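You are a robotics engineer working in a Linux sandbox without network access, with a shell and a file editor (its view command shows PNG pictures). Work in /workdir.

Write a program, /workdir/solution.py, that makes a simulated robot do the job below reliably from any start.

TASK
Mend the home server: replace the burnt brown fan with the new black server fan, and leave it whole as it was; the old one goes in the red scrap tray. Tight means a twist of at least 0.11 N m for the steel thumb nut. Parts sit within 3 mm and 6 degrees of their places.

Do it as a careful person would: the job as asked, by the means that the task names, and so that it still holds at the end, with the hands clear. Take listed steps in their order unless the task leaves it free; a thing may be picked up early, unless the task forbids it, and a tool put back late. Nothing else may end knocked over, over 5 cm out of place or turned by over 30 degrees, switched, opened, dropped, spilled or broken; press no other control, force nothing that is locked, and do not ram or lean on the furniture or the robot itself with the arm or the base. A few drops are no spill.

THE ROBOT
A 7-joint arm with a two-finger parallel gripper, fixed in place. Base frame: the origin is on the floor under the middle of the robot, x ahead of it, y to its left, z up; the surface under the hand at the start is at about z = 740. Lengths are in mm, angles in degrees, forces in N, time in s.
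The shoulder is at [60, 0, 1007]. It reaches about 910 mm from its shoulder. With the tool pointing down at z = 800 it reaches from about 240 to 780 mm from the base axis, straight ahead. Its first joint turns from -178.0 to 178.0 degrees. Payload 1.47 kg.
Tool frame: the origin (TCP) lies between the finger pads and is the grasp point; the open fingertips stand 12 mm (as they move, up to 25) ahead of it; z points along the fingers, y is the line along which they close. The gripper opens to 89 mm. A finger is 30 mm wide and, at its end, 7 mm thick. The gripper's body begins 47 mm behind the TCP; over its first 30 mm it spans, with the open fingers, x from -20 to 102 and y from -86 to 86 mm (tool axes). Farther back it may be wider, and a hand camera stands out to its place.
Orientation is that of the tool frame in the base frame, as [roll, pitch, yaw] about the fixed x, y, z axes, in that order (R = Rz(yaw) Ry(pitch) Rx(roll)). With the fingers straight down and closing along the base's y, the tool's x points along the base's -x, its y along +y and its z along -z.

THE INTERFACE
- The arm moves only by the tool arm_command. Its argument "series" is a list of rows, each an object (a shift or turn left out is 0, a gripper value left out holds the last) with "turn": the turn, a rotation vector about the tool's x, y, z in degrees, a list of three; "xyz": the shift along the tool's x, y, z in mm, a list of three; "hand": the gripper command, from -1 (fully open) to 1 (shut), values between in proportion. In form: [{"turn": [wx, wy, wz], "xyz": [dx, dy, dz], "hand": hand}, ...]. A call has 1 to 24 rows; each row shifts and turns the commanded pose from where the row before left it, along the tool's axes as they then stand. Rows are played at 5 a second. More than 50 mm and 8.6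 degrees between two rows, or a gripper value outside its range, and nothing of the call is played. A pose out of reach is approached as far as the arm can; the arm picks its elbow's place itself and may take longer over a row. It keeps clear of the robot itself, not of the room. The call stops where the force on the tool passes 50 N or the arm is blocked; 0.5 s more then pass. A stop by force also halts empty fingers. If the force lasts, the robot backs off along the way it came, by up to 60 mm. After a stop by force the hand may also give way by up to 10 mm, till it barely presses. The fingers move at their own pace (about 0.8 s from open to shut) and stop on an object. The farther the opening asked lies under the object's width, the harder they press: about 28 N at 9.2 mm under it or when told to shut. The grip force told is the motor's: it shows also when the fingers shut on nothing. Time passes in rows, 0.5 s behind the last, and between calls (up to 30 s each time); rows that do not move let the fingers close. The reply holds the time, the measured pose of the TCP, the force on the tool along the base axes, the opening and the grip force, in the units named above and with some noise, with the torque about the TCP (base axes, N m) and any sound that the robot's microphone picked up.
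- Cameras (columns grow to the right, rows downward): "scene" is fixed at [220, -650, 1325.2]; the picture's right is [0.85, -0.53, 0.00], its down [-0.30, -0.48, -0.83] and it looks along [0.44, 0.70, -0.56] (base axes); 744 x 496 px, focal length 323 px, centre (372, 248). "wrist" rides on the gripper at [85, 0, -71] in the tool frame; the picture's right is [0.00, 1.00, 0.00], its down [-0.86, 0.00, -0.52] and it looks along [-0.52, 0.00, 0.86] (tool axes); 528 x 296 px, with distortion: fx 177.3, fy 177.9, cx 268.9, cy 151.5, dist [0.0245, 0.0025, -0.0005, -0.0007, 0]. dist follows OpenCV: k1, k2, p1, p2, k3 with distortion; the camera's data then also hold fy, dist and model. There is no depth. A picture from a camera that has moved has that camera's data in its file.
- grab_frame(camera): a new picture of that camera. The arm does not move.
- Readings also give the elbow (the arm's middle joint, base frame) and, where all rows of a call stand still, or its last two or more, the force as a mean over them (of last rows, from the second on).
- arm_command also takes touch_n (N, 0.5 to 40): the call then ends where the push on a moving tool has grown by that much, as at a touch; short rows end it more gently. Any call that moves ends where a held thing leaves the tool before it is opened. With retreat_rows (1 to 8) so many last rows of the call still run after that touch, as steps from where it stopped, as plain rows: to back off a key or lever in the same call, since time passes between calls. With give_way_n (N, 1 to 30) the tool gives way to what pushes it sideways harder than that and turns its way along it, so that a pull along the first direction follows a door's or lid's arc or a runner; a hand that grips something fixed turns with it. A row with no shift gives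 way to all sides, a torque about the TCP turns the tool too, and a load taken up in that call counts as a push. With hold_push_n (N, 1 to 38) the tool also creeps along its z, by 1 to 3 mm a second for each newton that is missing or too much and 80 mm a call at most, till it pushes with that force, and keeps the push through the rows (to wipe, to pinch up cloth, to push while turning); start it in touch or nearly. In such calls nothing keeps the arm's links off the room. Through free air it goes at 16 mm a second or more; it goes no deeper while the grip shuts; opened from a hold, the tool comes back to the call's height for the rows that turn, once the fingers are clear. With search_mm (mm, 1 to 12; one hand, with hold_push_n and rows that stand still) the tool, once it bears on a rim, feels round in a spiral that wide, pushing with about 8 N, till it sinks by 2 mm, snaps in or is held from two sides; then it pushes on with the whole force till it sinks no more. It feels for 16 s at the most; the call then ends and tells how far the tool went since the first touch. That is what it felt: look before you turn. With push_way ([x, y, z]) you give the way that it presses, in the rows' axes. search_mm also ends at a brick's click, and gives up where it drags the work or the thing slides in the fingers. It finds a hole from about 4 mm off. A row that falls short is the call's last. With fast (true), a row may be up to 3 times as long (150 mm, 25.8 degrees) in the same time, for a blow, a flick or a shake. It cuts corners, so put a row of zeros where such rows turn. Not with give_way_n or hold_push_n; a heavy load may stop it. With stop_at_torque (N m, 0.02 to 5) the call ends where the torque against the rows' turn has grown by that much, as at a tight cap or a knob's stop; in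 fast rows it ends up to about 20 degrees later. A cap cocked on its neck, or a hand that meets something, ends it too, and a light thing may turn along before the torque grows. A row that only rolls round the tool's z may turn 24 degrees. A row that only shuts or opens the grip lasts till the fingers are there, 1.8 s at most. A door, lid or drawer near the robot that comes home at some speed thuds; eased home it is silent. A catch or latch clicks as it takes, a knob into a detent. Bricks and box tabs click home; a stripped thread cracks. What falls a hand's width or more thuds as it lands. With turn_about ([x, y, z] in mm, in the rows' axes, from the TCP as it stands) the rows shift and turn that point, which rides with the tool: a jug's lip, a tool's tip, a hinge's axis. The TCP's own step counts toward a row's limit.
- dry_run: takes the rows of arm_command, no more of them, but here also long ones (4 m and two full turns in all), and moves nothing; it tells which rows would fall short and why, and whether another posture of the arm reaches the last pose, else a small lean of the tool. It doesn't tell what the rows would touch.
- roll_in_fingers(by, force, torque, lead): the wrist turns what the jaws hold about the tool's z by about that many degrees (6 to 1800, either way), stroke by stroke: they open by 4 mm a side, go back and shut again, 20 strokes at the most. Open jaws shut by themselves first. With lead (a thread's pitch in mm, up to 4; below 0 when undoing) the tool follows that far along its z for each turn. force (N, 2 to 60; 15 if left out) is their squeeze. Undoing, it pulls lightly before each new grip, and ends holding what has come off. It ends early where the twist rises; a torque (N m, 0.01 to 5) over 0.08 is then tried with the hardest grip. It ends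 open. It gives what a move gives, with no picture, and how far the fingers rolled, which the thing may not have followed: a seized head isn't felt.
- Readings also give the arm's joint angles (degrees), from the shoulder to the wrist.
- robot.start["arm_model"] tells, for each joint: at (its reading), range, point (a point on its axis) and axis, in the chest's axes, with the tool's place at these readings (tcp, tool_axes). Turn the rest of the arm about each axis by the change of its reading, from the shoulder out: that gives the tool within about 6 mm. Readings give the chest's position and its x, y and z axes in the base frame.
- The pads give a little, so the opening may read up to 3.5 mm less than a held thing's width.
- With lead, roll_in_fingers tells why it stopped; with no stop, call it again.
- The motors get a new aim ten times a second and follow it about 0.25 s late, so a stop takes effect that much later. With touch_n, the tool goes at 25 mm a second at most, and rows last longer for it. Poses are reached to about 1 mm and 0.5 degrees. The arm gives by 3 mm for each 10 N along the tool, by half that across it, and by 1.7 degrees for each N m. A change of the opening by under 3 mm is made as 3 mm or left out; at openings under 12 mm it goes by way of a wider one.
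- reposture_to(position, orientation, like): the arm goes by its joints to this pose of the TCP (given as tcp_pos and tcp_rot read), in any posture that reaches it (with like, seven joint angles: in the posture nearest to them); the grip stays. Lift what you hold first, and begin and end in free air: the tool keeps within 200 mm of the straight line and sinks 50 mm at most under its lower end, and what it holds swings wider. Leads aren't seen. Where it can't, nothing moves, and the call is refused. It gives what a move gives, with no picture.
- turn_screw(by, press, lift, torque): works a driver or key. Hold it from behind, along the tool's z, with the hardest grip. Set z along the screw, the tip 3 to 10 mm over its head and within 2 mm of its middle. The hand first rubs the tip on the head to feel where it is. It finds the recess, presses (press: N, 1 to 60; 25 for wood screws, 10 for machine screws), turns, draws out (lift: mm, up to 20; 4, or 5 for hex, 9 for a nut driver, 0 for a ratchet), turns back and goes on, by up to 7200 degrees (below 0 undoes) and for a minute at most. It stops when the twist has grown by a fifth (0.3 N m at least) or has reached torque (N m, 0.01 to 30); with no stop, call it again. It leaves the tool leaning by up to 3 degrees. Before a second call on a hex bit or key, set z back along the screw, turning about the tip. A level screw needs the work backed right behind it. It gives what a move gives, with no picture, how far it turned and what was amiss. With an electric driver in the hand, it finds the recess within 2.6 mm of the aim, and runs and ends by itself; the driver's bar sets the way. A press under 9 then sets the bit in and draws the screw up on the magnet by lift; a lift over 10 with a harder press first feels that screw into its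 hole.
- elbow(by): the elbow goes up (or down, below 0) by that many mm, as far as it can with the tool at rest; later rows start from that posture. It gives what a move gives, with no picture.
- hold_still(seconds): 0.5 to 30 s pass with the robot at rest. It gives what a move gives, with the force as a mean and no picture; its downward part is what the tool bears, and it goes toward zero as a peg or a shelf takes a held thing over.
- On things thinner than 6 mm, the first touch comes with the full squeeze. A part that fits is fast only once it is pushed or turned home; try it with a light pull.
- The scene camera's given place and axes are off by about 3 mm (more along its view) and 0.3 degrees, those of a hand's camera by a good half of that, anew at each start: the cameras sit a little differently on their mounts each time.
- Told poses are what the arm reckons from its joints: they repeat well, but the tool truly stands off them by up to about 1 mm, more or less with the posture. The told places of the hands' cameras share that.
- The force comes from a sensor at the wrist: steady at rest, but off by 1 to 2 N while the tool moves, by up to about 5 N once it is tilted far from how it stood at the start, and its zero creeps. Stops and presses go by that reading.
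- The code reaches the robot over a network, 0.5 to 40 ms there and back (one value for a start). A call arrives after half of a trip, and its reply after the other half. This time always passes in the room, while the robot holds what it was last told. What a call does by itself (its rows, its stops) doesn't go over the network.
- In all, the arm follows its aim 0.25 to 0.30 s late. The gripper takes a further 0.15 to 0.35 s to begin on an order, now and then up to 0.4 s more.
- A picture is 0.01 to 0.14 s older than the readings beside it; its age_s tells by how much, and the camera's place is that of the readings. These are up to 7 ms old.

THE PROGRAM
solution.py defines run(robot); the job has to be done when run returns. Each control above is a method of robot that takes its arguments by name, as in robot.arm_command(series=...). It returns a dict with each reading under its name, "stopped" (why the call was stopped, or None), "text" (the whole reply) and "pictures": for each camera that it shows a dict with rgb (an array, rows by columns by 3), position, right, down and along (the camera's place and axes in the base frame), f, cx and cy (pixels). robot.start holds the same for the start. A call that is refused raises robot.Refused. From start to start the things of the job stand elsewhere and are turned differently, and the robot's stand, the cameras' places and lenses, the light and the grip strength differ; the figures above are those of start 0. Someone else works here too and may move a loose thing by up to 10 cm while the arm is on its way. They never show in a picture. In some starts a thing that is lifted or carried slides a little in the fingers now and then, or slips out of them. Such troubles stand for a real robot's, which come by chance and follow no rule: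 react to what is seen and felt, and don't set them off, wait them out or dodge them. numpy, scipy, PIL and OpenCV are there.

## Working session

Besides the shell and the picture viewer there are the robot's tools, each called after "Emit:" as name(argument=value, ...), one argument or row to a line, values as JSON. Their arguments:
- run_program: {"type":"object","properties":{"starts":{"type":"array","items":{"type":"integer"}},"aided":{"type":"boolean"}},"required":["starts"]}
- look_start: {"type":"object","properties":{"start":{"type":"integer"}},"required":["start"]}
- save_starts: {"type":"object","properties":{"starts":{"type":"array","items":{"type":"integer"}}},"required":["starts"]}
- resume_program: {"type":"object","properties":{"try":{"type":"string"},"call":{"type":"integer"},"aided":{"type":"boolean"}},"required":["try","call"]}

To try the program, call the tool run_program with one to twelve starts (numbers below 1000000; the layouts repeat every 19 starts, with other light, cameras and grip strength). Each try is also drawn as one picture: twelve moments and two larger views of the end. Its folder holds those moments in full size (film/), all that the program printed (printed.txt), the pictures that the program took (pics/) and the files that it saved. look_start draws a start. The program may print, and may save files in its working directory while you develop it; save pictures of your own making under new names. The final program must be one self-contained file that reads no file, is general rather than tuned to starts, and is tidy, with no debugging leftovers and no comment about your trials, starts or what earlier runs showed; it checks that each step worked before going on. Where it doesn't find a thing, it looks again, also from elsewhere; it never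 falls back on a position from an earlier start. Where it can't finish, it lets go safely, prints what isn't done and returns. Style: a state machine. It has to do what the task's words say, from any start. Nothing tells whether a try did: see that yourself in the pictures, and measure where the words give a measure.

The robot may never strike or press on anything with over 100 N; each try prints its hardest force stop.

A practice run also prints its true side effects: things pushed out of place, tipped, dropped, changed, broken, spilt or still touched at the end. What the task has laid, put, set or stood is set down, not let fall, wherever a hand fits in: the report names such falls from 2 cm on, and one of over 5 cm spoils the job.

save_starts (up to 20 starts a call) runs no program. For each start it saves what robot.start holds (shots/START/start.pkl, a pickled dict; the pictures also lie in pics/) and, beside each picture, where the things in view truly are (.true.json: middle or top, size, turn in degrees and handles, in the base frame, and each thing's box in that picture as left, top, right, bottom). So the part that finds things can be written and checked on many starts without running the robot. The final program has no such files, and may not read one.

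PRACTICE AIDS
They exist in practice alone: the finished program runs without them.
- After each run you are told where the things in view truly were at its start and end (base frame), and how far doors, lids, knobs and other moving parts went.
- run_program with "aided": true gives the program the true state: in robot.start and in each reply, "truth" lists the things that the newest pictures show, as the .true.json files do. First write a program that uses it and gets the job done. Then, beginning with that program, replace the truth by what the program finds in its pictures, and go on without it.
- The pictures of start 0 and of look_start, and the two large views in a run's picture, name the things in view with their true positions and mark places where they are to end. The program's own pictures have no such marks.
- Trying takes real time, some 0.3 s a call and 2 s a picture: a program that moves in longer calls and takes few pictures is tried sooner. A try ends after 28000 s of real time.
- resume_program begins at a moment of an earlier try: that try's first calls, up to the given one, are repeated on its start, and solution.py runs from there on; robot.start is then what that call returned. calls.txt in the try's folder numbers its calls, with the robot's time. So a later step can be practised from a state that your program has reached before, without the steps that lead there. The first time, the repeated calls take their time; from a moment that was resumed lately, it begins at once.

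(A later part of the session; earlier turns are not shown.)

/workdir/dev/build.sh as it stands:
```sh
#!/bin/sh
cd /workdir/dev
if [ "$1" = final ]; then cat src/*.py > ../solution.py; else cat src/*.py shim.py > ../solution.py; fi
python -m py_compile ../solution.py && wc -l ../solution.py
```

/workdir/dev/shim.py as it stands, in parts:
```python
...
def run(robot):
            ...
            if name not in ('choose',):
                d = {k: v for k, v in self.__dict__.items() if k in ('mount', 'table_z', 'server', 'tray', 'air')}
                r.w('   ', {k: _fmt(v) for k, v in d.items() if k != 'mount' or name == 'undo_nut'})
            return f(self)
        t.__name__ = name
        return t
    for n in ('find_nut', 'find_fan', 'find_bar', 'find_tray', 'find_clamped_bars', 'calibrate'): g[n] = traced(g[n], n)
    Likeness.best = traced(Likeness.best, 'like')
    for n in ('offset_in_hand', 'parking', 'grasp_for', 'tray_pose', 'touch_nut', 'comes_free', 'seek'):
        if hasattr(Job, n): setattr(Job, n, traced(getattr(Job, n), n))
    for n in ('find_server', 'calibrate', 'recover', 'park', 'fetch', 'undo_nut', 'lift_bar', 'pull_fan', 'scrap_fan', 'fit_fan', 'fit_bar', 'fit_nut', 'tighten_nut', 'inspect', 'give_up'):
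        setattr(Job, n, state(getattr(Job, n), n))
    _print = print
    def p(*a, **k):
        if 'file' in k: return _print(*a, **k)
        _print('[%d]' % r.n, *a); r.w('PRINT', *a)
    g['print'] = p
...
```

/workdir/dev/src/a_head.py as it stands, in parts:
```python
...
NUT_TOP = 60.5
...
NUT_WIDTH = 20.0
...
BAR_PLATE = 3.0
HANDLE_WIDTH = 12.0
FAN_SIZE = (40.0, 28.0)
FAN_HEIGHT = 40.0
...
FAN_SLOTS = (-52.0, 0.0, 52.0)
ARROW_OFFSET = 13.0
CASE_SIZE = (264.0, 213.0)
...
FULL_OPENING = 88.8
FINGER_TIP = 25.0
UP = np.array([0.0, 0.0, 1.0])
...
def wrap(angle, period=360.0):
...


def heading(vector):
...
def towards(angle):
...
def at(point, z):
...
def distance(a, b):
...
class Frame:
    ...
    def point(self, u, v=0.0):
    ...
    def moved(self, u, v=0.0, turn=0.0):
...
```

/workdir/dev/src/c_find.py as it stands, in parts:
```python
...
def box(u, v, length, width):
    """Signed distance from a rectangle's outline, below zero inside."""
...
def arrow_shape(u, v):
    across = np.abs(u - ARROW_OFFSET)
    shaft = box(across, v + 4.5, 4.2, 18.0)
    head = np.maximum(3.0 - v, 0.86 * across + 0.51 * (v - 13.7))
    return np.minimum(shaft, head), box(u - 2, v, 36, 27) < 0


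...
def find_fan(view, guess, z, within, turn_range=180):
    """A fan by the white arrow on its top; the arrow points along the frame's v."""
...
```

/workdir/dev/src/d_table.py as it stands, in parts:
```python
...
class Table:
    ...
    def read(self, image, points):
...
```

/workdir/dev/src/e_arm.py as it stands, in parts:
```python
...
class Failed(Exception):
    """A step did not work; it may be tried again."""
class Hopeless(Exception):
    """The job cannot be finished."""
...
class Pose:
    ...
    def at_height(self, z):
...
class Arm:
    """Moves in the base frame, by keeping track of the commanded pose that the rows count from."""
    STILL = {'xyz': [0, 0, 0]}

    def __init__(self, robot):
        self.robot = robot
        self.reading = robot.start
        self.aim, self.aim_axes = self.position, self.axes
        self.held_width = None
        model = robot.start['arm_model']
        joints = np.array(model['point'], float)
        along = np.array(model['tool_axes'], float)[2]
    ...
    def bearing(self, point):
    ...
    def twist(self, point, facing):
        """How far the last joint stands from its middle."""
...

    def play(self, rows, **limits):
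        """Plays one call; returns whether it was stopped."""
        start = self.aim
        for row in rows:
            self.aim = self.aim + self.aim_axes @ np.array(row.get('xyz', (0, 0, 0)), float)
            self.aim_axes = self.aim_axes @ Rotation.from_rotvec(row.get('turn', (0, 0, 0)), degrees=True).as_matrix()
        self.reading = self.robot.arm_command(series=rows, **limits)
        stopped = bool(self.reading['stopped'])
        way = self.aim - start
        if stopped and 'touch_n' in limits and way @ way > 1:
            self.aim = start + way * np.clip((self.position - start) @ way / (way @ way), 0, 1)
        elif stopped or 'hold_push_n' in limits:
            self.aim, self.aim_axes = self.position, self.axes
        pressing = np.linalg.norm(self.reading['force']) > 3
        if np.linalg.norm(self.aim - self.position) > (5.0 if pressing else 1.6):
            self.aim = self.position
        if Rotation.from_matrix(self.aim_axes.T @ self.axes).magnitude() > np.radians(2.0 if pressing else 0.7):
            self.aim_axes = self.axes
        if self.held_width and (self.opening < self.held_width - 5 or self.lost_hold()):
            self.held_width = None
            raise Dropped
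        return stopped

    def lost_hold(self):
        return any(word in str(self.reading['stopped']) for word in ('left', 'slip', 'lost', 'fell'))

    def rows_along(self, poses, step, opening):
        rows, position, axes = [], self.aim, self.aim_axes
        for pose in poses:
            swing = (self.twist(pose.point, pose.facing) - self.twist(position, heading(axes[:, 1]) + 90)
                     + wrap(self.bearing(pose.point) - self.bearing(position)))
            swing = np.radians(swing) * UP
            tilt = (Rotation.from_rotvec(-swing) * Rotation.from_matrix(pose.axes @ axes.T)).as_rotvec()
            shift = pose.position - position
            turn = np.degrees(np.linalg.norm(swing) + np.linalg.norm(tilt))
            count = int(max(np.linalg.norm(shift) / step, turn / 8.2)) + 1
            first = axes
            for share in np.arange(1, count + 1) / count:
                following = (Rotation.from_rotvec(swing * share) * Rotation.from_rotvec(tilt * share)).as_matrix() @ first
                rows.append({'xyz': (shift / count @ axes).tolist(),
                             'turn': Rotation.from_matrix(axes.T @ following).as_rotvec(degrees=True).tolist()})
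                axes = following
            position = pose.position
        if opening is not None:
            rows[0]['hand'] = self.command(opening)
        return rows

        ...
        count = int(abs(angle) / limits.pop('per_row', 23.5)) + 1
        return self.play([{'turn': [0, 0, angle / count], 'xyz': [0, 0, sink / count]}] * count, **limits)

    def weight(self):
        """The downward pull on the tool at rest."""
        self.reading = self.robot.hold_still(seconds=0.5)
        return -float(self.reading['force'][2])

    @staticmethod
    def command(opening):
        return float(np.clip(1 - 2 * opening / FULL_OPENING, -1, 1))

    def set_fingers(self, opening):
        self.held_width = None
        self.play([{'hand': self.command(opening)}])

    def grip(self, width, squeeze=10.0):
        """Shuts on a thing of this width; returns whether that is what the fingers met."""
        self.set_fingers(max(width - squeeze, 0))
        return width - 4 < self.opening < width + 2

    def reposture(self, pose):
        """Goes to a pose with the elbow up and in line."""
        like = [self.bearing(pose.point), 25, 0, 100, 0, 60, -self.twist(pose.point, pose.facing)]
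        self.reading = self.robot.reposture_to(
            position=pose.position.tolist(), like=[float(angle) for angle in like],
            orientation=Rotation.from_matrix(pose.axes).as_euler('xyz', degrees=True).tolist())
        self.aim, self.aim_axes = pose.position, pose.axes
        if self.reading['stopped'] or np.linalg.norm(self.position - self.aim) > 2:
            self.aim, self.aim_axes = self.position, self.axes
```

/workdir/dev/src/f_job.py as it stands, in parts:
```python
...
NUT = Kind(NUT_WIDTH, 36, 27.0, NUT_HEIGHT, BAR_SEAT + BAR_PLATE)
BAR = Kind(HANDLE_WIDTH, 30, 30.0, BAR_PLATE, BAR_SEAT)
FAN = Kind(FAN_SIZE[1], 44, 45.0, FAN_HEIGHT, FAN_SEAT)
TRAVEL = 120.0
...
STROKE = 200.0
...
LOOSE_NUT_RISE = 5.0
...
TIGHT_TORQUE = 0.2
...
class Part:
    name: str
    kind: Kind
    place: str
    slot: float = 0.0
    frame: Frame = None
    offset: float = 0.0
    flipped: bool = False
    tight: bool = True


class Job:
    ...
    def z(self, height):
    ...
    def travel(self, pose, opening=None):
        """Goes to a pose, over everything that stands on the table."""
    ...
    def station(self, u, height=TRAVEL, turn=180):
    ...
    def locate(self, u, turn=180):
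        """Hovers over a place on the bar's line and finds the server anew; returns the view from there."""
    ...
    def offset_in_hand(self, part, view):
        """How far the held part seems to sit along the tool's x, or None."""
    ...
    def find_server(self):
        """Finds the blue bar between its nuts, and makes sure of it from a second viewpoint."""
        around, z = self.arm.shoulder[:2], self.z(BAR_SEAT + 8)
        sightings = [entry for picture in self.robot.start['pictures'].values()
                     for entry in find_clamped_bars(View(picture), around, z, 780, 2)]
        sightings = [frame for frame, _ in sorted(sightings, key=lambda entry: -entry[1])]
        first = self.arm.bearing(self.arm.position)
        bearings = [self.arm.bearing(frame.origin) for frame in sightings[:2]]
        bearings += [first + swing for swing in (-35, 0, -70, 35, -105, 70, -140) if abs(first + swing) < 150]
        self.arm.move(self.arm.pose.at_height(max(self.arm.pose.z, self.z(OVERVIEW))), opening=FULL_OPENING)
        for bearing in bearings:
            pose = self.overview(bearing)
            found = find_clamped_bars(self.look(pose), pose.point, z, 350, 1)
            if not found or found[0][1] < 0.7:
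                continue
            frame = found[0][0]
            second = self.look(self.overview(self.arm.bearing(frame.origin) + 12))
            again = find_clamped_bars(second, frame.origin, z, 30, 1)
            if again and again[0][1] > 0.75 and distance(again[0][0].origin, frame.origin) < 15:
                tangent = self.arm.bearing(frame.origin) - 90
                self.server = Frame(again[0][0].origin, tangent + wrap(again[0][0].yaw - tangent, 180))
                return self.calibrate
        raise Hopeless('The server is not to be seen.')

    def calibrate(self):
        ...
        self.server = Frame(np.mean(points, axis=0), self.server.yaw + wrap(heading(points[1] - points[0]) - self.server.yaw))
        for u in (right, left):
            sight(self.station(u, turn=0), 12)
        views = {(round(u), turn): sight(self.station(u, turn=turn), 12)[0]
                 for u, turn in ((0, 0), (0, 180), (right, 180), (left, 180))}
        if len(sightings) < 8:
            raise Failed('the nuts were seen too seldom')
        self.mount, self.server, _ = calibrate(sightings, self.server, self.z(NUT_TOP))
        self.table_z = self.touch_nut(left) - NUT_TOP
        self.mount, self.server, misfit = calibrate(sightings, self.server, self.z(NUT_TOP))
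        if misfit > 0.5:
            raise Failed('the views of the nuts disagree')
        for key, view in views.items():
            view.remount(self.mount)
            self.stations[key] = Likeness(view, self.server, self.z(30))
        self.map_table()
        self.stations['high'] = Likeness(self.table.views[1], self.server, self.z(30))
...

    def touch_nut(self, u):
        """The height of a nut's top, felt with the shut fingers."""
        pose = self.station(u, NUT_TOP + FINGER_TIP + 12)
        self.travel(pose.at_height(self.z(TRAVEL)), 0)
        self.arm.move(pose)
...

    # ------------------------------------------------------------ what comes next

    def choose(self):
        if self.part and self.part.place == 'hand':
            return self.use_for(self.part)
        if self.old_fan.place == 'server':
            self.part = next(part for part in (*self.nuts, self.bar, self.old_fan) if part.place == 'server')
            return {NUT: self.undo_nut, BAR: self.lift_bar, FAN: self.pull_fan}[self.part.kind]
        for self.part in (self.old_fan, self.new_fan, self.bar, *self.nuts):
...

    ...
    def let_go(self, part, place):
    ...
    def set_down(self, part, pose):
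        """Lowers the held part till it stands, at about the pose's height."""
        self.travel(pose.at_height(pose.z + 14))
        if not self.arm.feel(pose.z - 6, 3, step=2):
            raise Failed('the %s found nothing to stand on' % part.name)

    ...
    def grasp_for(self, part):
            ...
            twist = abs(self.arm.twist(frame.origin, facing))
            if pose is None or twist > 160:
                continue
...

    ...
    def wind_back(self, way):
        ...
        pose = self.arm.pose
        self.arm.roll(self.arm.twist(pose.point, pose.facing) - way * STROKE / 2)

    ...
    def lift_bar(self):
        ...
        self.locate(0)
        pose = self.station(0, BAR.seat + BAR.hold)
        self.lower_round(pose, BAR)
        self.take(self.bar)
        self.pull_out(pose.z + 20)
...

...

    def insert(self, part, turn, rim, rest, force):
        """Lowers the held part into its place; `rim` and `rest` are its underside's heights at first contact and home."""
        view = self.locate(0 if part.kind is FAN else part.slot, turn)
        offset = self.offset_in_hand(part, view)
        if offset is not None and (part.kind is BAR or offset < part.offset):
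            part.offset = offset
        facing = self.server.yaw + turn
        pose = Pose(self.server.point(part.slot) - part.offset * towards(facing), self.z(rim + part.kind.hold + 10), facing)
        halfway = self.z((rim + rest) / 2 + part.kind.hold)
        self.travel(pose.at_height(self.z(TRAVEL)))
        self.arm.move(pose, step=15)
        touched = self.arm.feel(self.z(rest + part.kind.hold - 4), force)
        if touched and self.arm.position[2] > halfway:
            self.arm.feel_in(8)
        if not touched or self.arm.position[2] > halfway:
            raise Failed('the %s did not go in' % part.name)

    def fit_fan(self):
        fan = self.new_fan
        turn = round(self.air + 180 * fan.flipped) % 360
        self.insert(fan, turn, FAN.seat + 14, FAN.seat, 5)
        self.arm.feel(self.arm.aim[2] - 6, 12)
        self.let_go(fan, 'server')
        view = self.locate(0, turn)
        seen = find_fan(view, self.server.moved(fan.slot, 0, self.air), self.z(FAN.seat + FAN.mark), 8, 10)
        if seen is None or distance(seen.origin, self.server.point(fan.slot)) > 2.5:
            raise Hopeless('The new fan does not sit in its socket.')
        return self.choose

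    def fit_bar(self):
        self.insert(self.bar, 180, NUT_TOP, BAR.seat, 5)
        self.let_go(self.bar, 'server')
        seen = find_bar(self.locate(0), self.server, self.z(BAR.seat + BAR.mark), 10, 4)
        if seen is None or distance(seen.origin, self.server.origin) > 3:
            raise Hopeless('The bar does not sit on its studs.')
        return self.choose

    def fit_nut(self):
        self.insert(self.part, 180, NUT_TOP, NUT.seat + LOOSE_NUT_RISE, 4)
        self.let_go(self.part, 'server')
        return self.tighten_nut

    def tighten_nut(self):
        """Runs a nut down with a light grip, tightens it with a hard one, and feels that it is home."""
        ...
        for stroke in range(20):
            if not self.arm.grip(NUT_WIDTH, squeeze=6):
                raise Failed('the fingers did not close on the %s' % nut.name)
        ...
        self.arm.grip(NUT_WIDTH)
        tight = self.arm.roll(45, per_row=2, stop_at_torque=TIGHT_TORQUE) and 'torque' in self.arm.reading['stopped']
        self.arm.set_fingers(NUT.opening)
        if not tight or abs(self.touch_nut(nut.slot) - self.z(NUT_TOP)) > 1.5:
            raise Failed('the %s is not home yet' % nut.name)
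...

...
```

```bash
cd /workdir/dev
python - <<'E'
import re
def sub(f,a,b,n=1):
    s=open(f).read(); assert a in s,(f,a); open(f,'w').write(s.replace(a,b,n))
def between(f,a,b,new):
    s=open(f).read(); i=s.index(a); j=s.index(b,i); open(f,'w').write(s[:i]+new+s[j:])
sub('src/a_head.py','ARROW_OFFSET = 13.0','ARROW_OFFSET = 12.4')
sub('src/a_head.py','HANDLE_WIDTH = 12.0','HANDLE_WIDTH = 12.0\nHANDLE_TOP = 17.0')
sub('src/c_find.py','box(across, v + 4.5, 4.2, 18.0)','box(across, v + 4.8, 4.2, 18.0)')
sub('src/c_find.py','np.maximum(3.0 - v, 0.86 * across + 0.51 * (v - 13.7))','np.maximum(2.7 - v, 0.86 * across + 0.51 * (v - 13.4))')
A='src/e_arm.py'
between(A,'    def play(self','    def lost_hold','''    def play(self, way, opening=None, **limits):
        """Plays one call through the given places and axes of the tool; returns whether it was stopped."""
        start, rows = self.aim, []
        for position, axes in way:
            shift = np.round((position - self.aim) @ self.aim_axes, 1)
            turn = np.round(Rotation.from_matrix(self.aim_axes.T @ axes).as_rotvec(degrees=True), 1)
            rows.append({'xyz': shift.tolist(), 'turn': turn.tolist()})
            self.aim = self.aim + self.aim_axes @ shift
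            self.aim_axes = self.aim_axes @ Rotation.from_rotvec(turn, degrees=True).as_matrix()
        if opening is not None:
            rows[0]['hand'] = float(np.clip(1 - 2 * opening / FULL_OPENING, -1, 1))
        self.reading = self.robot.arm_command(series=rows, **limits)
        stopped = bool(self.reading['stopped'])
        line = self.aim - start
        if stopped and 'touch_n' in limits and line @ line > 1:
            self.aim = start + line * np.clip((self.position - start) @ line / (line @ line), 0, 1)
        elif stopped or 'hold_push_n' in limits:
            self.aim, self.aim_axes = self.position, self.axes
        pressing = np.linalg.norm(self.reading['force']) > 2
        if np.linalg.norm(self.aim - self.position) > (5.0 if pressing else 1.8):
            self.aim = self.position
        if Rotation.from_matrix(self.aim_axes.T @ self.axes).magnitude() > np.radians(2.0 if pressing else 0.8):
            self.aim_axes = self.axes
        if self.held_width and (self.opening < self.held_width - 5 or self.lost_hold()):
            self.held_width = None
            raise Dropped
        return stopped

''')
between(A,'    def rows_along','    def weight','''    def way_through(self, poses, step):
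        way, position, axes = [], self.aim, self.aim_axes
        for pose in poses:
            swing = (self.twist(pose.point, pose.facing) - self.twist(position, heading(axes[:, 1]) + 90)
                     + wrap(self.bearing(pose.point) - self.bearing(position)))
            swing = np.radians(swing) * UP
            tilt = (Rotation.from_rotvec(-swing) * Rotation.from_matrix(pose.axes @ axes.T)).as_rotvec()
            shift = pose.position - position
            turn = np.degrees(np.linalg.norm(swing) + np.linalg.norm(tilt))
            count = int(max(np.linalg.norm(shift) / step, turn / 8.2)) + 1
            for share in np.arange(1, count + 1) / count:
                turned = Rotation.from_rotvec(swing * share) * Rotation.from_rotvec(tilt * share)
                way.append((position + shift * share, turned.as_matrix() @ axes))
            position, axes = way[-1]
        return way + way[-1:]

    def move(self, *poses, step=35.0, opening=None):
        """Goes through free air by way of the poses."""
        for _ in range(2):
            way = self.way_through(poses, step)
            while way:
                count = 20 if 24 < len(way) < 28 else 24
                if self.play(way[:count], opening):
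                    raise Failed('the arm was stopped on its way: %s' % self.reading['stopped'])
                way = way[count:]
            if np.linalg.norm(self.position - poses[-1].position) < 1.8:
                return
            poses = poses[-1:]
        if np.linalg.norm(self.position - poses[-1].position) > 4:
            raise Failed('a pose is out of reach')

    def feel(self, z, force, step=1.5):
        """Goes straight down or up to a height; returns whether a touch of that force came first."""
        heights = np.linspace(self.aim[2], z, int(abs(z - self.aim[2]) / step) + 2)[1:]
        way = [(at(self.aim, height), self.aim_axes) for height in heights]
        return any(self.play(way[first:first + 24], touch_n=force) for first in range(0, len(way), 24))

    def feel_in(self, force):
        """Searches round the place of a touch till the held part sinks in."""
        self.play([(self.aim, self.aim_axes)] * 4, hold_push_n=force, search_mm=4)

    def roll(self, angle, sink=0.0, per_row=23.5, **limits):
        """Turns about the tool's axis, clockwise from above; returns whether a limit stopped it."""
        count = int(abs(angle) / per_row) + 1
        return self.play([(self.aim + sink * share * self.aim_axes[:, 2],
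                           self.aim_axes @ Rotation.from_euler('z', angle * share, degrees=True).as_matrix())
                          for share in np.arange(1, count + 1) / count], **limits)

''')
between(A,'    @staticmethod\n    def command','\n\n\n'[:0]+'    def reposture','''    def set_fingers(self, opening):
        self.held_width = None
        self.play([(self.aim, self.aim_axes)], opening)

    def grip(self, width, light=False):
        """Shuts on a thing of this width; returns whether that is what the fingers met."""
        self.set_fingers(width - 6 if light else 0)
        return width - 4 < self.opening < width + 2

''')
s=open(A).read(); s=s[:s.index('    def reposture')]+'''    def lift_elbow(self):
        """Brings the elbow back up when it has wandered far to one side."""
        if abs(self.reading['joint angles'][2]) > 45:
            self.reading = self.robot.elbow(by=100)


'''; s=s.replace("    STILL = {'xyz': [0, 0, 0]}\n",""); open(A,'w').write(s)
J='src/f_job.py'
sub(J,"""    def choose(self):
""","""    def choose(self):
        self.arm.lift_elbow()
""")
sub(J,"self.travel(pose.at_height(pose.z + 14))\n        if not self.arm.feel(pose.z - 6, 3, step=2):","self.travel(pose.at_height(pose.z + 20))\n        if not self.arm.feel(pose.z - 6, 3, step=2):")
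sub(J,"twist > 160","twist > 150")
sub(J,"""        pose = self.station(0, BAR.seat + BAR.hold)
""","""        pose = self.station(0, BAR.seat + BAR.hold)
        self.bar.flipped = True
""")
between(J,'    def insert(self','    def tighten_nut','''    def insert(self, part, turn, rim, rest, force):
        """Lowers the held part into its place; `rim` and `rest` are its underside's heights at first contact and home."""
        view = self.locate(0 if part.kind is FAN else part.slot, turn)
        offset, hold = self.offset_in_hand(part, view), part.kind.hold
        if offset is not None and (part.kind is BAR or offset < part.offset):
            part.offset = offset
        elif offset is not None:
            camera = (view.position - self.arm.position) @ self.arm.axes
            hold += (offset - part.offset) * (hold - part.kind.mark - camera[2]) / (camera[0] - offset)
        facing = self.server.yaw + turn
        pose = Pose(self.server.point(part.slot) - part.offset * towards(facing), self.z(rim + hold + 12), facing)
        self.arm.move(pose.at_height(self.z(TRAVEL)), pose, step=15)
        touched = self.arm.feel(self.z(rest + part.kind.hold - 4), force)
        if touched and self.arm.position[2] > self.z(rest + hold + 3):
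            self.arm.feel_in(8)
        if not touched or self.arm.position[2] > self.z(rim + hold - 4):
            part.misfits += 1
            raise Failed('the %s did not go in' % part.name)

    def fit_fan(self):
        fan = self.new_fan
        turn = round(self.air + 180 * fan.flipped) % 360
        self.insert(fan, turn, FAN.seat + 14, FAN.seat, 5)
        self.arm.feel(self.arm.aim[2] - 6, 12)
        self.let_go(fan, 'server')
        view = self.locate(0, turn)
        seen = find_fan(view, self.server.moved(fan.slot, 0, self.air), self.z(FAN.seat + FAN.mark), 8, 10)
        if seen is None or distance(seen.origin, self.server.point(fan.slot)) > 2.5:
            raise Hopeless('The new fan does not sit in its socket.')
        return self.choose

    def fit_bar(self):
        self.insert(self.bar, 180 * self.bar.flipped, NUT_TOP, BAR.seat, 5)
        self.let_go(self.bar, 'server')
        if abs(self.touch_top(0, BAR.seat + HANDLE_TOP) - self.z(BAR.seat + HANDLE_TOP)) > 2:
            raise Hopeless('The bar does not sit on its studs.')
        return self.choose

    def fit_nut(self):
        self.insert(self.part, 180, NUT_TOP, NUT.seat + LOOSE_NUT_RISE, 4)
        self.let_go(self.part, 'server')
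        return self.tighten_nut

''')
sub(J,"    tight: bool = True\n","    tight: bool = True\n    misfits: int = 0\n")
sub(J,"""        if self.old_fan.place == 'server':
            return self.park
""","""        if self.old_fan.place == 'server' or part.misfits >= 2:
            part.misfits = 0
            return self.park
""")
between(J,'    def touch_nut','    # ------------------------------------------------------------ what comes','''    def touch_top(self, u, height):
        """The level of something on the bar's line, expected at that height, felt with the shut fingers."""
        facing = self.arm.pose.facing
        pose = Pose(self.server.point(u), self.z(height + FINGER_TIP + 14), facing)
        self.travel(pose.at_height(self.z(TRAVEL)), 0)
        self.arm.move(pose)
        if not self.arm.feel(pose.z - 24, 3):
            raise Failed('nothing was felt under the fingers')
        top = self.arm.position[2] - FINGER_TIP + 0.5
        self.arm.move(pose.at_height(self.z(TRAVEL)))
        return top

''')
sub(J,"self.touch_nut(left)","self.touch_top(left, NUT_TOP)")
sub(J,"self.arm.grip(NUT_WIDTH, squeeze=6)","self.arm.grip(NUT_WIDTH, light=True)")
sub(J,"""        tight = self.arm.roll(45, per_row=2, stop_at_torque=TIGHT_TORQUE) and 'torque' in self.arm.reading['stopped']
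""","""        self.arm.roll(70, per_row=3, stop_at_torque=TIGHT_TORQUE)
        tight = 'torque' in str(self.arm.reading['stopped']) or self.arm.reading['wrist_torque'][2] > 0.16
""")
sub(J,"abs(self.touch_nut(nut.slot) - self.z(NUT_TOP)) > 1.5","abs(self.touch_top(nut.slot, NUT_TOP) - self.z(NUT_TOP)) > 1.5")
sub(J,"""        self.arm.roll(self.arm.twist(pose.point, pose.facing) - way * STROKE / 2)""","""        self.arm.roll(self.arm.twist(pose.point, pose.facing) - way * STROKE / 2)""")
sub(J,"(-35, 0, -70, 35, -105, 70, -140) if abs(first + swing) < 150]","(-35, 0, -70, 35, -100)]")
sub('shim.py',"'touch_nut'","'touch_top'")
E
./build.sh
```

```text
1411 ../solution.py
```

Emit:
run_program(
  starts=[19,21,23,26,29,30,32,33,34,35,36,37],
  aided=true,
)

```text
start 19: the program ran to its end; ended at 652 s after 391 calls; force stops 0; side effects: none; picture: runs/010_start19/film.png
truly, at the start (base frame, mm): open home server middle [478.0, 477.0, 770.0], turned -50.0 degrees; black server fan middle [429.0, 504.0, 765.0], turned -50.0 degrees; black server fan middle [672.0, 375.0, 760.0], turned -120.0 degrees; black server fan middle [495.0, 424.0, 765.0], turned -50.0 degrees; blue fan bar middle [462.0, 464.0, 793.0], turned -50.0 degrees; steel thumb nut middle [404.0, 533.0, 794.0], turned -50.0 degrees; steel thumb nut middle [520.0, 395.0, 794.0], turned -50.0 degrees; burnt brown fan middle [462.0, 464.0, 765.0], turned -50.0 degrees; red scrap tray top [240.0, 676.0, 744.0], turned -34.0 degrees
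truly, at the end (base frame, mm): open home server middle [477.0, 477.0, 770.0], turned -50.0 degrees; black server fan middle [428.0, 503.0, 765.0], turned -50.0 degrees; black server fan middle [461.0, 464.0, 765.0], turned -50.0 degrees; black server fan middle [495.0, 423.0, 765.0], turned -50.0 degrees; blue fan bar middle [461.0, 464.0, 793.0], turned -51.0 degrees; steel thumb nut middle [404.0, 533.0, 794.0], turned -97.0 degrees; steel thumb nut middle [519.0, 394.0, 794.0], turned -60.0 degrees; burnt brown fan middle [238.0, 676.0, 764.0], turned -35.0 degrees; red scrap tray top [240.0, 676.0, 744.0], turned -34.0 degrees; server leaflet middle [555.0, 711.0, 883.0], turned -32.0 degrees
[391] Done: the new fan is in, the bar is clamped, and the burnt fan is in the tray.
calls 391 t 652.3

start 21: the program ran to its end; ended at 667 s after 396 calls; force stops 0; side effects: none; picture: runs/010_start21/film.png
truly, at the start (base frame, mm): open home server middle [544.0, 277.0, 770.0], turned -43.0 degrees; black server fan middle [492.0, 298.0, 765.0], turned -43.0 degrees; black server fan middle [726.0, 199.0, 760.0], turned 180.0 degrees; black server fan middle [568.0, 227.0, 765.0], turned -43.0 degrees; blue fan bar middle [530.0, 262.0, 793.0], turned -43.0 degrees; steel thumb nut middle [465.0, 324.0, 794.0], turned -43.0 degrees; steel thumb nut middle [596.0, 201.0, 794.0], turned -43.0 degrees; burnt brown fan middle [530.0, 262.0, 765.0], turned -43.0 degrees; red scrap tray top [316.0, 533.0, 744.0], turned -47.0 degrees
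truly, at the end (base frame, mm): open home server middle [544.0, 277.0, 770.0], turned -44.0 degrees; black server fan middle [492.0, 298.0, 765.0], turned -44.0 degrees; black server fan middle [530.0, 263.0, 765.0], turned -44.0 degrees; black server fan middle [567.0, 226.0, 765.0], turned -44.0 degrees; blue fan bar middle [529.0, 262.0, 793.0], turned -44.0 degrees; steel thumb nut middle [464.0, 324.0, 794.0], turned -85.0 degrees; steel thumb nut middle [595.0, 200.0, 794.0], turned -5.0 degrees; burnt brown fan middle [315.0, 535.0, 764.0], turned -46.0 degrees; red scrap tray top [316.0, 533.0, 744.0], turned -47.0 degrees; server leaflet middle [596.0, 523.0, 883.0], turned -46.0 degrees
[205] fetch: the new fan slipped
[396] Done: the new fan is in, the bar is clamped, and the burnt fan is in the tray.
calls 396 t 667.4

start 23: the program ran to its end; ended at 573 s after 349 calls; force stops 1, the hardest at 82 N; side effects: none; picture: runs/010_start23/film.png
truly, at the start (base frame, mm): open home server middle [519.0, 370.0, 770.0], turned -23.0 degrees; black server fan middle [463.0, 371.0, 765.0], turned -23.0 degrees; black server fan middle [641.0, 195.0, 760.0], turned 157.0 degrees; black server fan middle [559.0, 331.0, 765.0], turned -23.0 degrees; blue fan bar middle [511.0, 351.0, 793.0], turned -23.0 degrees; steel thumb nut middle [428.0, 386.0, 794.0], turned -23.0 degrees; steel thumb nut middle [594.0, 316.0, 794.0], turned -23.0 degrees; burnt brown fan middle [511.0, 351.0, 765.0], turned -23.0 degrees; red scrap tray top [356.0, 555.0, 744.0], turned -44.0 degrees; red scrap tray middle [356.0, 555.0, 754.0], turned -44.0 degrees; server leaflet middle [641.0, 602.0, 883.0], turned -45.0 degrees
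truly, at the end (base frame, mm): open home server middle [518.0, 370.0, 770.0], turned -23.0 degrees; black server fan middle [462.0, 371.0, 765.0], turned -23.0 degrees; black server fan middle [510.0, 352.0, 765.0], turned -23.0 degrees; black server fan middle [558.0, 331.0, 765.0], turned -23.0 degrees; blue fan bar middle [509.0, 351.0, 793.0], turned -23.0 degrees; steel thumb nut middle [427.0, 386.0, 794.0], turned -47.0 degrees; steel thumb nut middle [654.0, 229.0, 749.0], turned 142.0 degrees; server leaflet middle [647.0, 609.0, 883.0], turned -44.0 degrees
[319] fetch: the right nut slipped
[332] fetch: a pose is out of reach
[335] fetch: the arm was stopped on its way: stopped in row 2: the force on the tool passed its limit at 82 N (the readings are from after the stop); the commanded pose is now the measured one
[337] recover: a pose is out of reach
[339] recover: a pose is out of reach
[341] recover: a pose is out of reach
[343] recover: a pose is out of reach
[345] recover: a pose is out of reach
[347] recover: a pose is out of reach
[347] Not done: the right nut is not in the server
calls 349 t 573.3

start 26: the program ran to its end; ended at 649 s after 388 calls; force stops 0; side effects: none; picture: runs/010_start26/film.png
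truly, at the start (base frame, mm): open home server middle [479.0, 410.0, 770.0], turned -31.0 degrees; black server fan middle [424.0, 419.0, 765.0], turned -31.0 degrees; black server fan middle [601.0, 215.0, 760.0], turned -12.0 degrees; black server fan middle [513.0, 365.0, 765.0], turned -31.0 degrees; blue fan bar middle [469.0, 392.0, 793.0], turned -31.0 degrees; steel thumb nut middle [392.0, 438.0, 794.0], turned -31.0 degrees; steel thumb nut middle [546.0, 346.0, 794.0], turned -31.0 degrees; burnt brown fan middle [469.0, 392.0, 765.0], turned -31.0 degrees; red scrap tray top [263.0, 581.0, 744.0], turned -37.0 degrees
truly, at the end (base frame, mm): open home server middle [479.0, 410.0, 770.0], turned -31.0 degrees; black server fan middle [424.0, 419.0, 765.0], turned -31.0 degrees; black server fan middle [469.0, 392.0, 765.0], turned -31.0 degrees; black server fan middle [513.0, 365.0, 765.0], turned -31.0 degrees; blue fan bar middle [469.0, 392.0, 793.0], turned -31.0 degrees; steel thumb nut middle [392.0, 438.0, 794.0], turned -71.0 degrees; steel thumb nut middle [546.0, 346.0, 794.0], turned 7.0 degrees; burnt brown fan middle [263.0, 582.0, 764.0], turned -37.0 degrees; red scrap tray top [263.0, 581.0, 744.0], turned -37.0 degrees; server leaflet middle [676.0, 550.0, 883.0], turned -36.0 degrees; red scrap tray middle [263.0, 581.0, 754.0], turned -37.0 degrees
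[388] Done: the new fan is in, the bar is clamped, and the burnt fan is in the tray.
calls 388 t 648.6

start 29: the program ran to its end; ended at 663 s after 395 calls; force stops 0; side effects: none; picture: runs/010_start29/film.png
truly, at the start (base frame, mm): open home server middle [451.0, 376.0, 770.0], turned -50.0 degrees; black server fan middle [401.0, 403.0, 765.0], turned -50.0 degrees; black server fan middle [716.0, 298.0, 760.0], turned 108.0 degrees; black server fan middle [469.0, 323.0, 765.0], turned -50.0 degrees; blue fan bar middle [435.0, 363.0, 793.0], turned -50.0 degrees; steel thumb nut middle [377.0, 432.0, 794.0], turned -50.0 degrees; steel thumb nut middle [493.0, 294.0, 794.0], turned -50.0 degrees; burnt brown fan middle [435.0, 363.0, 765.0], turned -50.0 degrees; red scrap tray top [187.0, 570.0, 744.0], turned -35.0 degrees
truly, at the end (base frame, mm): open home server middle [450.0, 376.0, 770.0], turned -50.0 degrees; black server fan middle [401.0, 402.0, 765.0], turned -50.0 degrees; black server fan middle [435.0, 362.0, 765.0], turned -51.0 degrees; black server fan middle [468.0, 323.0, 765.0], turned -50.0 degrees; blue fan bar middle [434.0, 363.0, 793.0], turned -50.0 degrees; steel thumb nut middle [376.0, 431.0, 794.0], turned -110.0 degrees; steel thumb nut middle [493.0, 294.0, 794.0], turned -28.0 degrees; burnt brown fan middle [186.0, 571.0, 764.0], turned -35.0 degrees; red scrap tray top [187.0, 570.0, 744.0], turned -35.0 degrees; server leaflet middle [555.0, 591.0, 883.0], turned -35.0 degrees
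[395] Done: the new fan is in, the bar is clamped, and the burnt fan is in the tray.
calls 395 t 663.5

start 30: the program ran to its end; ended at 683 s after 406 calls; force stops 0; side effects: none; picture: runs/010_start30/film.png
truly, at the start (base frame, mm): open home server middle [388.0, 459.0, 770.0], turned -50.0 degrees; black server fan middle [339.0, 486.0, 765.0], turned -50.0 degrees; black server fan middle [696.0, 314.0, 760.0], turned -70.0 degrees; black server fan middle [405.0, 406.0, 765.0], turned -50.0 degrees; blue fan bar middle [372.0, 446.0, 793.0], turned -50.0 degrees; steel thumb nut middle [314.0, 515.0, 794.0], turned -50.0 degrees; steel thumb nut middle [429.0, 377.0, 794.0], turned -50.0 degrees; burnt brown fan middle [372.0, 446.0, 765.0], turned -50.0 degrees; red scrap tray top [174.0, 603.0, 744.0], turned -32.0 degrees
truly, at the end (base frame, mm): open home server middle [387.0, 459.0, 770.0], turned -50.0 degrees; black server fan middle [338.0, 485.0, 765.0], turned -50.0 degrees; black server fan middle [372.0, 446.0, 765.0], turned -50.0 degrees; black server fan middle [404.0, 405.0, 765.0], turned -50.0 degrees; blue fan bar middle [371.0, 446.0, 793.0], turned -51.0 degrees; steel thumb nut middle [314.0, 515.0, 794.0], turned -129.0 degrees; steel thumb nut middle [429.0, 376.0, 794.0], turned 143.0 degrees; burnt brown fan middle [173.0, 604.0, 764.0], turned -33.0 degrees; red scrap tray top [174.0, 603.0, 744.0], turned -32.0 degrees; server leaflet middle [556.0, 639.0, 883.0], turned -31.0 degrees; red scrap tray middle [174.0, 603.0, 754.0], turned -32.0 degrees
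[406] Done: the new fan is in, the bar is clamped, and the burnt fan is in the tray.
calls 406 t 682.6

start 32: the program ran to its end; ended at 466 s after 272 calls; force stops 0; side effects: none; picture: runs/010_start32/film.png
truly, at the start (base frame, mm): open home server middle [574.0, 154.0, 770.0], turned -41.0 degrees; black server fan middle [521.0, 172.0, 765.0], turned -41.0 degrees; black server fan middle [682.0, -8.0, 760.0], turned 85.0 degrees; black server fan middle [600.0, 104.0, 765.0], turned -41.0 degrees; blue fan bar middle [560.0, 138.0, 793.0], turned -41.0 degrees; steel thumb nut middle [493.0, 197.0, 794.0], turned -41.0 degrees; steel thumb nut middle [628.0, 79.0, 794.0], turned -41.0 degrees; burnt brown fan middle [560.0, 138.0, 765.0], turned -41.0 degrees; red scrap tray top [403.0, 417.0, 744.0], turned -52.0 degrees
truly, at the end (base frame, mm): open home server middle [574.0, 154.0, 770.0], turned -41.0 degrees; black server fan middle [521.0, 173.0, 765.0], turned -41.0 degrees; black server fan middle [609.0, 56.0, 773.0], turned -131.0 degrees; black server fan middle [600.0, 104.0, 765.0], turned -41.0 degrees; blue fan bar middle [735.0, -75.0, 748.0], turned -101.0 degrees; steel thumb nut middle [419.0, 269.0, 746.0], turned -12.0 degrees; steel thumb nut middle [627.0, -67.0, 746.0], turned -19.0 degrees; burnt brown fan middle [562.0, 137.0, 771.0], turned 139.0 degrees; red scrap tray top [403.0, 417.0, 744.0], turned -52.0 degrees; server leaflet middle [757.0, 312.0, 883.0], turned -49.0 degrees; red scrap tray middle [403.0, 417.0, 754.0], turned -52.0 degrees
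[203] fit_fan: the new fan slipped
[252] fit_fan: a pose is out of reach
[259] fit_fan: the new fan did not go in
[271] The new fan does not sit in its socket.
[271] Not done: the left nut is not in the server; the right nut is not in the server; the bar is not in the server
calls 272 t 465.8

start 33: the program ran to its end; ended at 653 s after 387 calls; force stops 0; side effects: none; picture: runs/010_start33/film.png
truly, at the start (base frame, mm): open home server middle [454.0, 355.0, 770.0], turned -55.0 degrees; black server fan middle [408.0, 386.0, 765.0], turned -55.0 degrees; black server fan middle [596.0, 160.0, 760.0], turned 87.0 degrees; black server fan middle [468.0, 301.0, 765.0], turned -55.0 degrees; blue fan bar middle [438.0, 343.0, 793.0], turned -55.0 degrees; steel thumb nut middle [386.0, 417.0, 794.0], turned -55.0 degrees; steel thumb nut middle [490.0, 270.0, 794.0], turned -55.0 degrees; burnt brown fan middle [438.0, 343.0, 765.0], turned -55.0 degrees; red scrap tray top [242.0, 576.0, 744.0], turned -41.0 degrees; server leaflet middle [511.0, 624.0, 883.0], turned -43.0 degrees; red scrap tray middle [242.0, 576.0, 754.0], turned -41.0 degrees
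truly, at the end (base frame, mm): open home server middle [453.0, 354.0, 770.0], turned -54.0 degrees; black server fan middle [406.0, 384.0, 765.0], turned -54.0 degrees; black server fan middle [437.0, 342.0, 765.0], turned -55.0 degrees; black server fan middle [466.0, 300.0, 765.0], turned -54.0 degrees; blue fan bar middle [436.0, 342.0, 793.0], turned -55.0 degrees; steel thumb nut middle [384.0, 415.0, 794.0], turned -110.0 degrees; steel thumb nut middle [488.0, 269.0, 794.0], turned 166.0 degrees; burnt brown fan middle [243.0, 577.0, 764.0], turned -41.0 degrees; red scrap tray top [242.0, 576.0, 744.0], turned -41.0 degrees; server leaflet middle [511.0, 624.0, 883.0], turned -43.0 degrees
[387] Done: the new fan is in, the bar is clamped, and the burnt fan is in the tray.
calls 387 t 653.2

start 34: the program ran to its end; ended at 686 s after 406 calls; force stops 0; side effects: none; picture: runs/010_start34/film.png
truly, at the start (base frame, mm): open home server middle [616.0, 340.0, 770.0], turned -61.0 degrees; black server fan middle [573.0, 376.0, 765.0], turned -61.0 degrees; black server fan middle [798.0, 228.0, 760.0], turned 36.0 degrees; black server fan middle [623.0, 285.0, 765.0], turned -61.0 degrees; blue fan bar middle [598.0, 330.0, 793.0], turned -61.0 degrees; steel thumb nut middle [555.0, 409.0, 794.0], turned -61.0 degrees; steel thumb nut middle [641.0, 251.0, 794.0], turned -61.0 degrees; burnt brown fan middle [598.0, 330.0, 765.0], turned -61.0 degrees; red scrap tray top [416.0, 548.0, 744.0], turned -45.0 degrees
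truly, at the end (base frame, mm): open home server middle [615.0, 340.0, 770.0], turned -61.0 degrees; black server fan middle [572.0, 375.0, 765.0], turned -61.0 degrees; black server fan middle [598.0, 330.0, 765.0], turned -61.0 degrees; black server fan middle [622.0, 284.0, 765.0], turned -61.0 degrees; blue fan bar middle [596.0, 330.0, 793.0], turned -61.0 degrees; steel thumb nut middle [554.0, 409.0, 794.0], turned -104.0 degrees; steel thumb nut middle [641.0, 251.0, 794.0], turned -40.0 degrees; burnt brown fan middle [417.0, 548.0, 764.0], turned -45.0 degrees; red scrap tray top [416.0, 548.0, 744.0], turned -45.0 degrees; server leaflet middle [759.0, 525.0, 883.0], turned -45.0 degrees; red scrap tray middle [416.0, 548.0, 754.0], turned -45.0 degrees
[213] fetch: the new fan slipped
[406] Done: the new fan is in, the bar is clamped, and the burnt fan is in the tray.
calls 406 t 686.4

start 35: the program ran to its end; ended at 639 s after 383 calls; force stops 0; side effects: none; picture: runs/010_start35/film.png
truly, at the start (base frame, mm): open home server middle [435.0, 357.0, 770.0], turned -46.0 degrees; black server fan middle [384.0, 380.0, 765.0], turned -46.0 degrees; black server fan middle [637.0, 229.0, 760.0], turned -92.0 degrees; black server fan middle [457.0, 306.0, 765.0], turned -46.0 degrees; blue fan bar middle [420.0, 343.0, 793.0], turned -46.0 degrees; steel thumb nut middle [357.0, 407.0, 794.0], turned -46.0 degrees; steel thumb nut middle [483.0, 278.0, 794.0], turned -46.0 degrees; burnt brown fan middle [420.0, 343.0, 765.0], turned -46.0 degrees; red scrap tray top [247.0, 533.0, 744.0], turned -41.0 degrees; red scrap tray middle [247.0, 533.0, 754.0], turned -41.0 degrees; server leaflet middle [588.0, 533.0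, 883.0], turned -45.0 degrees
truly, at the end (base frame, mm): open home server middle [435.0, 357.0, 770.0], turned -46.0 degrees; black server fan middle [384.0, 380.0, 765.0], turned -46.0 degrees; black server fan middle [420.0, 343.0, 765.0], turned -45.0 degrees; black server fan middle [456.0, 305.0, 765.0], turned -46.0 degrees; blue fan bar middle [419.0, 343.0, 793.0], turned -46.0 degrees; steel thumb nut middle [357.0, 407.0, 794.0], turned -107.0 degrees; steel thumb nut middle [483.0, 278.0, 794.0], turned -23.0 degrees; burnt brown fan middle [246.0, 533.0, 764.0], turned -41.0 degrees; red scrap tray top [247.0, 533.0, 744.0], turned -41.0 degrees; server leaflet middle [588.0, 533.0, 883.0], turned -45.0 degrees; red scrap tray middle [247.0, 533.0, 754.0], turned -41.0 degrees
[383] Done: the new fan is in, the bar is clamped, and the burnt fan is in the tray.
calls 383 t 639.1

start 36: the program ran to its end; ended at 645 s after 384 calls; force stops 0; side effects: none; picture: runs/010_start36/film.png
truly, at the start (base frame, mm): open home server middle [382.0, 367.0, 770.0], turned -46.0 degrees; black server fan middle [332.0, 390.0, 765.0], turned -46.0 degrees; black server fan middle [609.0, 331.0, 760.0], turned -60.0 degrees; black server fan middle [404.0, 315.0, 765.0], turned -46.0 degrees; blue fan bar middle [368.0, 352.0, 793.0], turned -46.0 degrees; steel thumb nut middle [305.0, 417.0, 794.0], turned -46.0 degrees; steel thumb nut middle [430.0, 287.0, 794.0], turned -46.0 degrees; burnt brown fan middle [368.0, 352.0, 765.0], turned -46.0 degrees; red scrap tray top [179.0, 521.0, 744.0], turned -32.0 degrees; server leaflet middle [608.0, 512.0, 883.0], turned -28.0 degrees; red scrap tray middle [179.0, 521.0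, 754.0], turned -32.0 degrees
truly, at the end (base frame, mm): open home server middle [382.0, 366.0, 770.0], turned -46.0 degrees; black server fan middle [331.0, 390.0, 765.0], turned -46.0 degrees; black server fan middle [367.0, 352.0, 765.0], turned -46.0 degrees; black server fan middle [403.0, 314.0, 765.0], turned -46.0 degrees; blue fan bar middle [367.0, 351.0, 793.0], turned -47.0 degrees; steel thumb nut middle [305.0, 417.0, 794.0], turned -82.0 degrees; steel thumb nut middle [429.0, 287.0, 794.0], turned -39.0 degrees; burnt brown fan middle [178.0, 523.0, 764.0], turned -32.0 degrees; red scrap tray top [179.0, 521.0, 744.0], turned -32.0 degrees; server leaflet middle [608.0, 512.0, 883.0], turned -28.0 degrees; red scrap tray middle [179.0, 521.0, 754.0], turned -32.0 degrees
[384] Done: the new fan is in, the bar is clamped, and the burnt fan is in the tray.
calls 384 t 644.7

start 37: the program ran to its end; ended at 635 s after 380 calls; force stops 0; side effects: none; picture: runs/010_start37/film.png
truly, at the start (base frame, mm): open home server middle [468.0, 292.0, 770.0], turned -60.0 degrees; black server fan middle [425.0, 326.0, 765.0], turned -60.0 degrees; black server fan middle [588.0, 138.0, 760.0], turned -138.0 degrees; black server fan middle [477.0, 236.0, 765.0], turned -60.0 degrees; blue fan bar middle [451.0, 281.0, 793.0], turned -60.0 degrees; steel thumb nut middle [406.0, 359.0, 794.0], turned -60.0 degrees; steel thumb nut middle [496.0, 203.0, 794.0], turned -60.0 degrees; burnt brown fan middle [451.0, 281.0, 765.0], turned -60.0 degrees; red scrap tray top [222.0, 548.0, 744.0], turned -43.0 degrees; red scrap tray middle [222.0, 548.0, 754.0], turned -43.0 degrees; server leaflet middle [586.0, 530.0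, 883.0], turned -43.0 degrees
truly, at the end (base frame, mm): open home server middle [467.0, 291.0, 770.0], turned -60.0 degrees; black server fan middle [424.0, 326.0, 765.0], turned -60.0 degrees; black server fan middle [450.0, 281.0, 765.0], turned -60.0 degrees; black server fan middle [476.0, 236.0, 765.0], turned -60.0 degrees; blue fan bar middle [449.0, 281.0, 793.0], turned -60.0 degrees; steel thumb nut middle [405.0, 359.0, 794.0], turned -113.0 degrees; steel thumb nut middle [495.0, 203.0, 794.0], turned -59.0 degrees; burnt brown fan middle [220.0, 549.0, 764.0], turned -42.0 degrees; red scrap tray top [222.0, 548.0, 744.0], turned -43.0 degrees; server leaflet middle [586.0, 530.0, 883.0], turned -43.0 degrees
[380] Done: the new fan is in, the bar is clamped, and the burnt fan is in the tray.
calls 380 t 635.4
```

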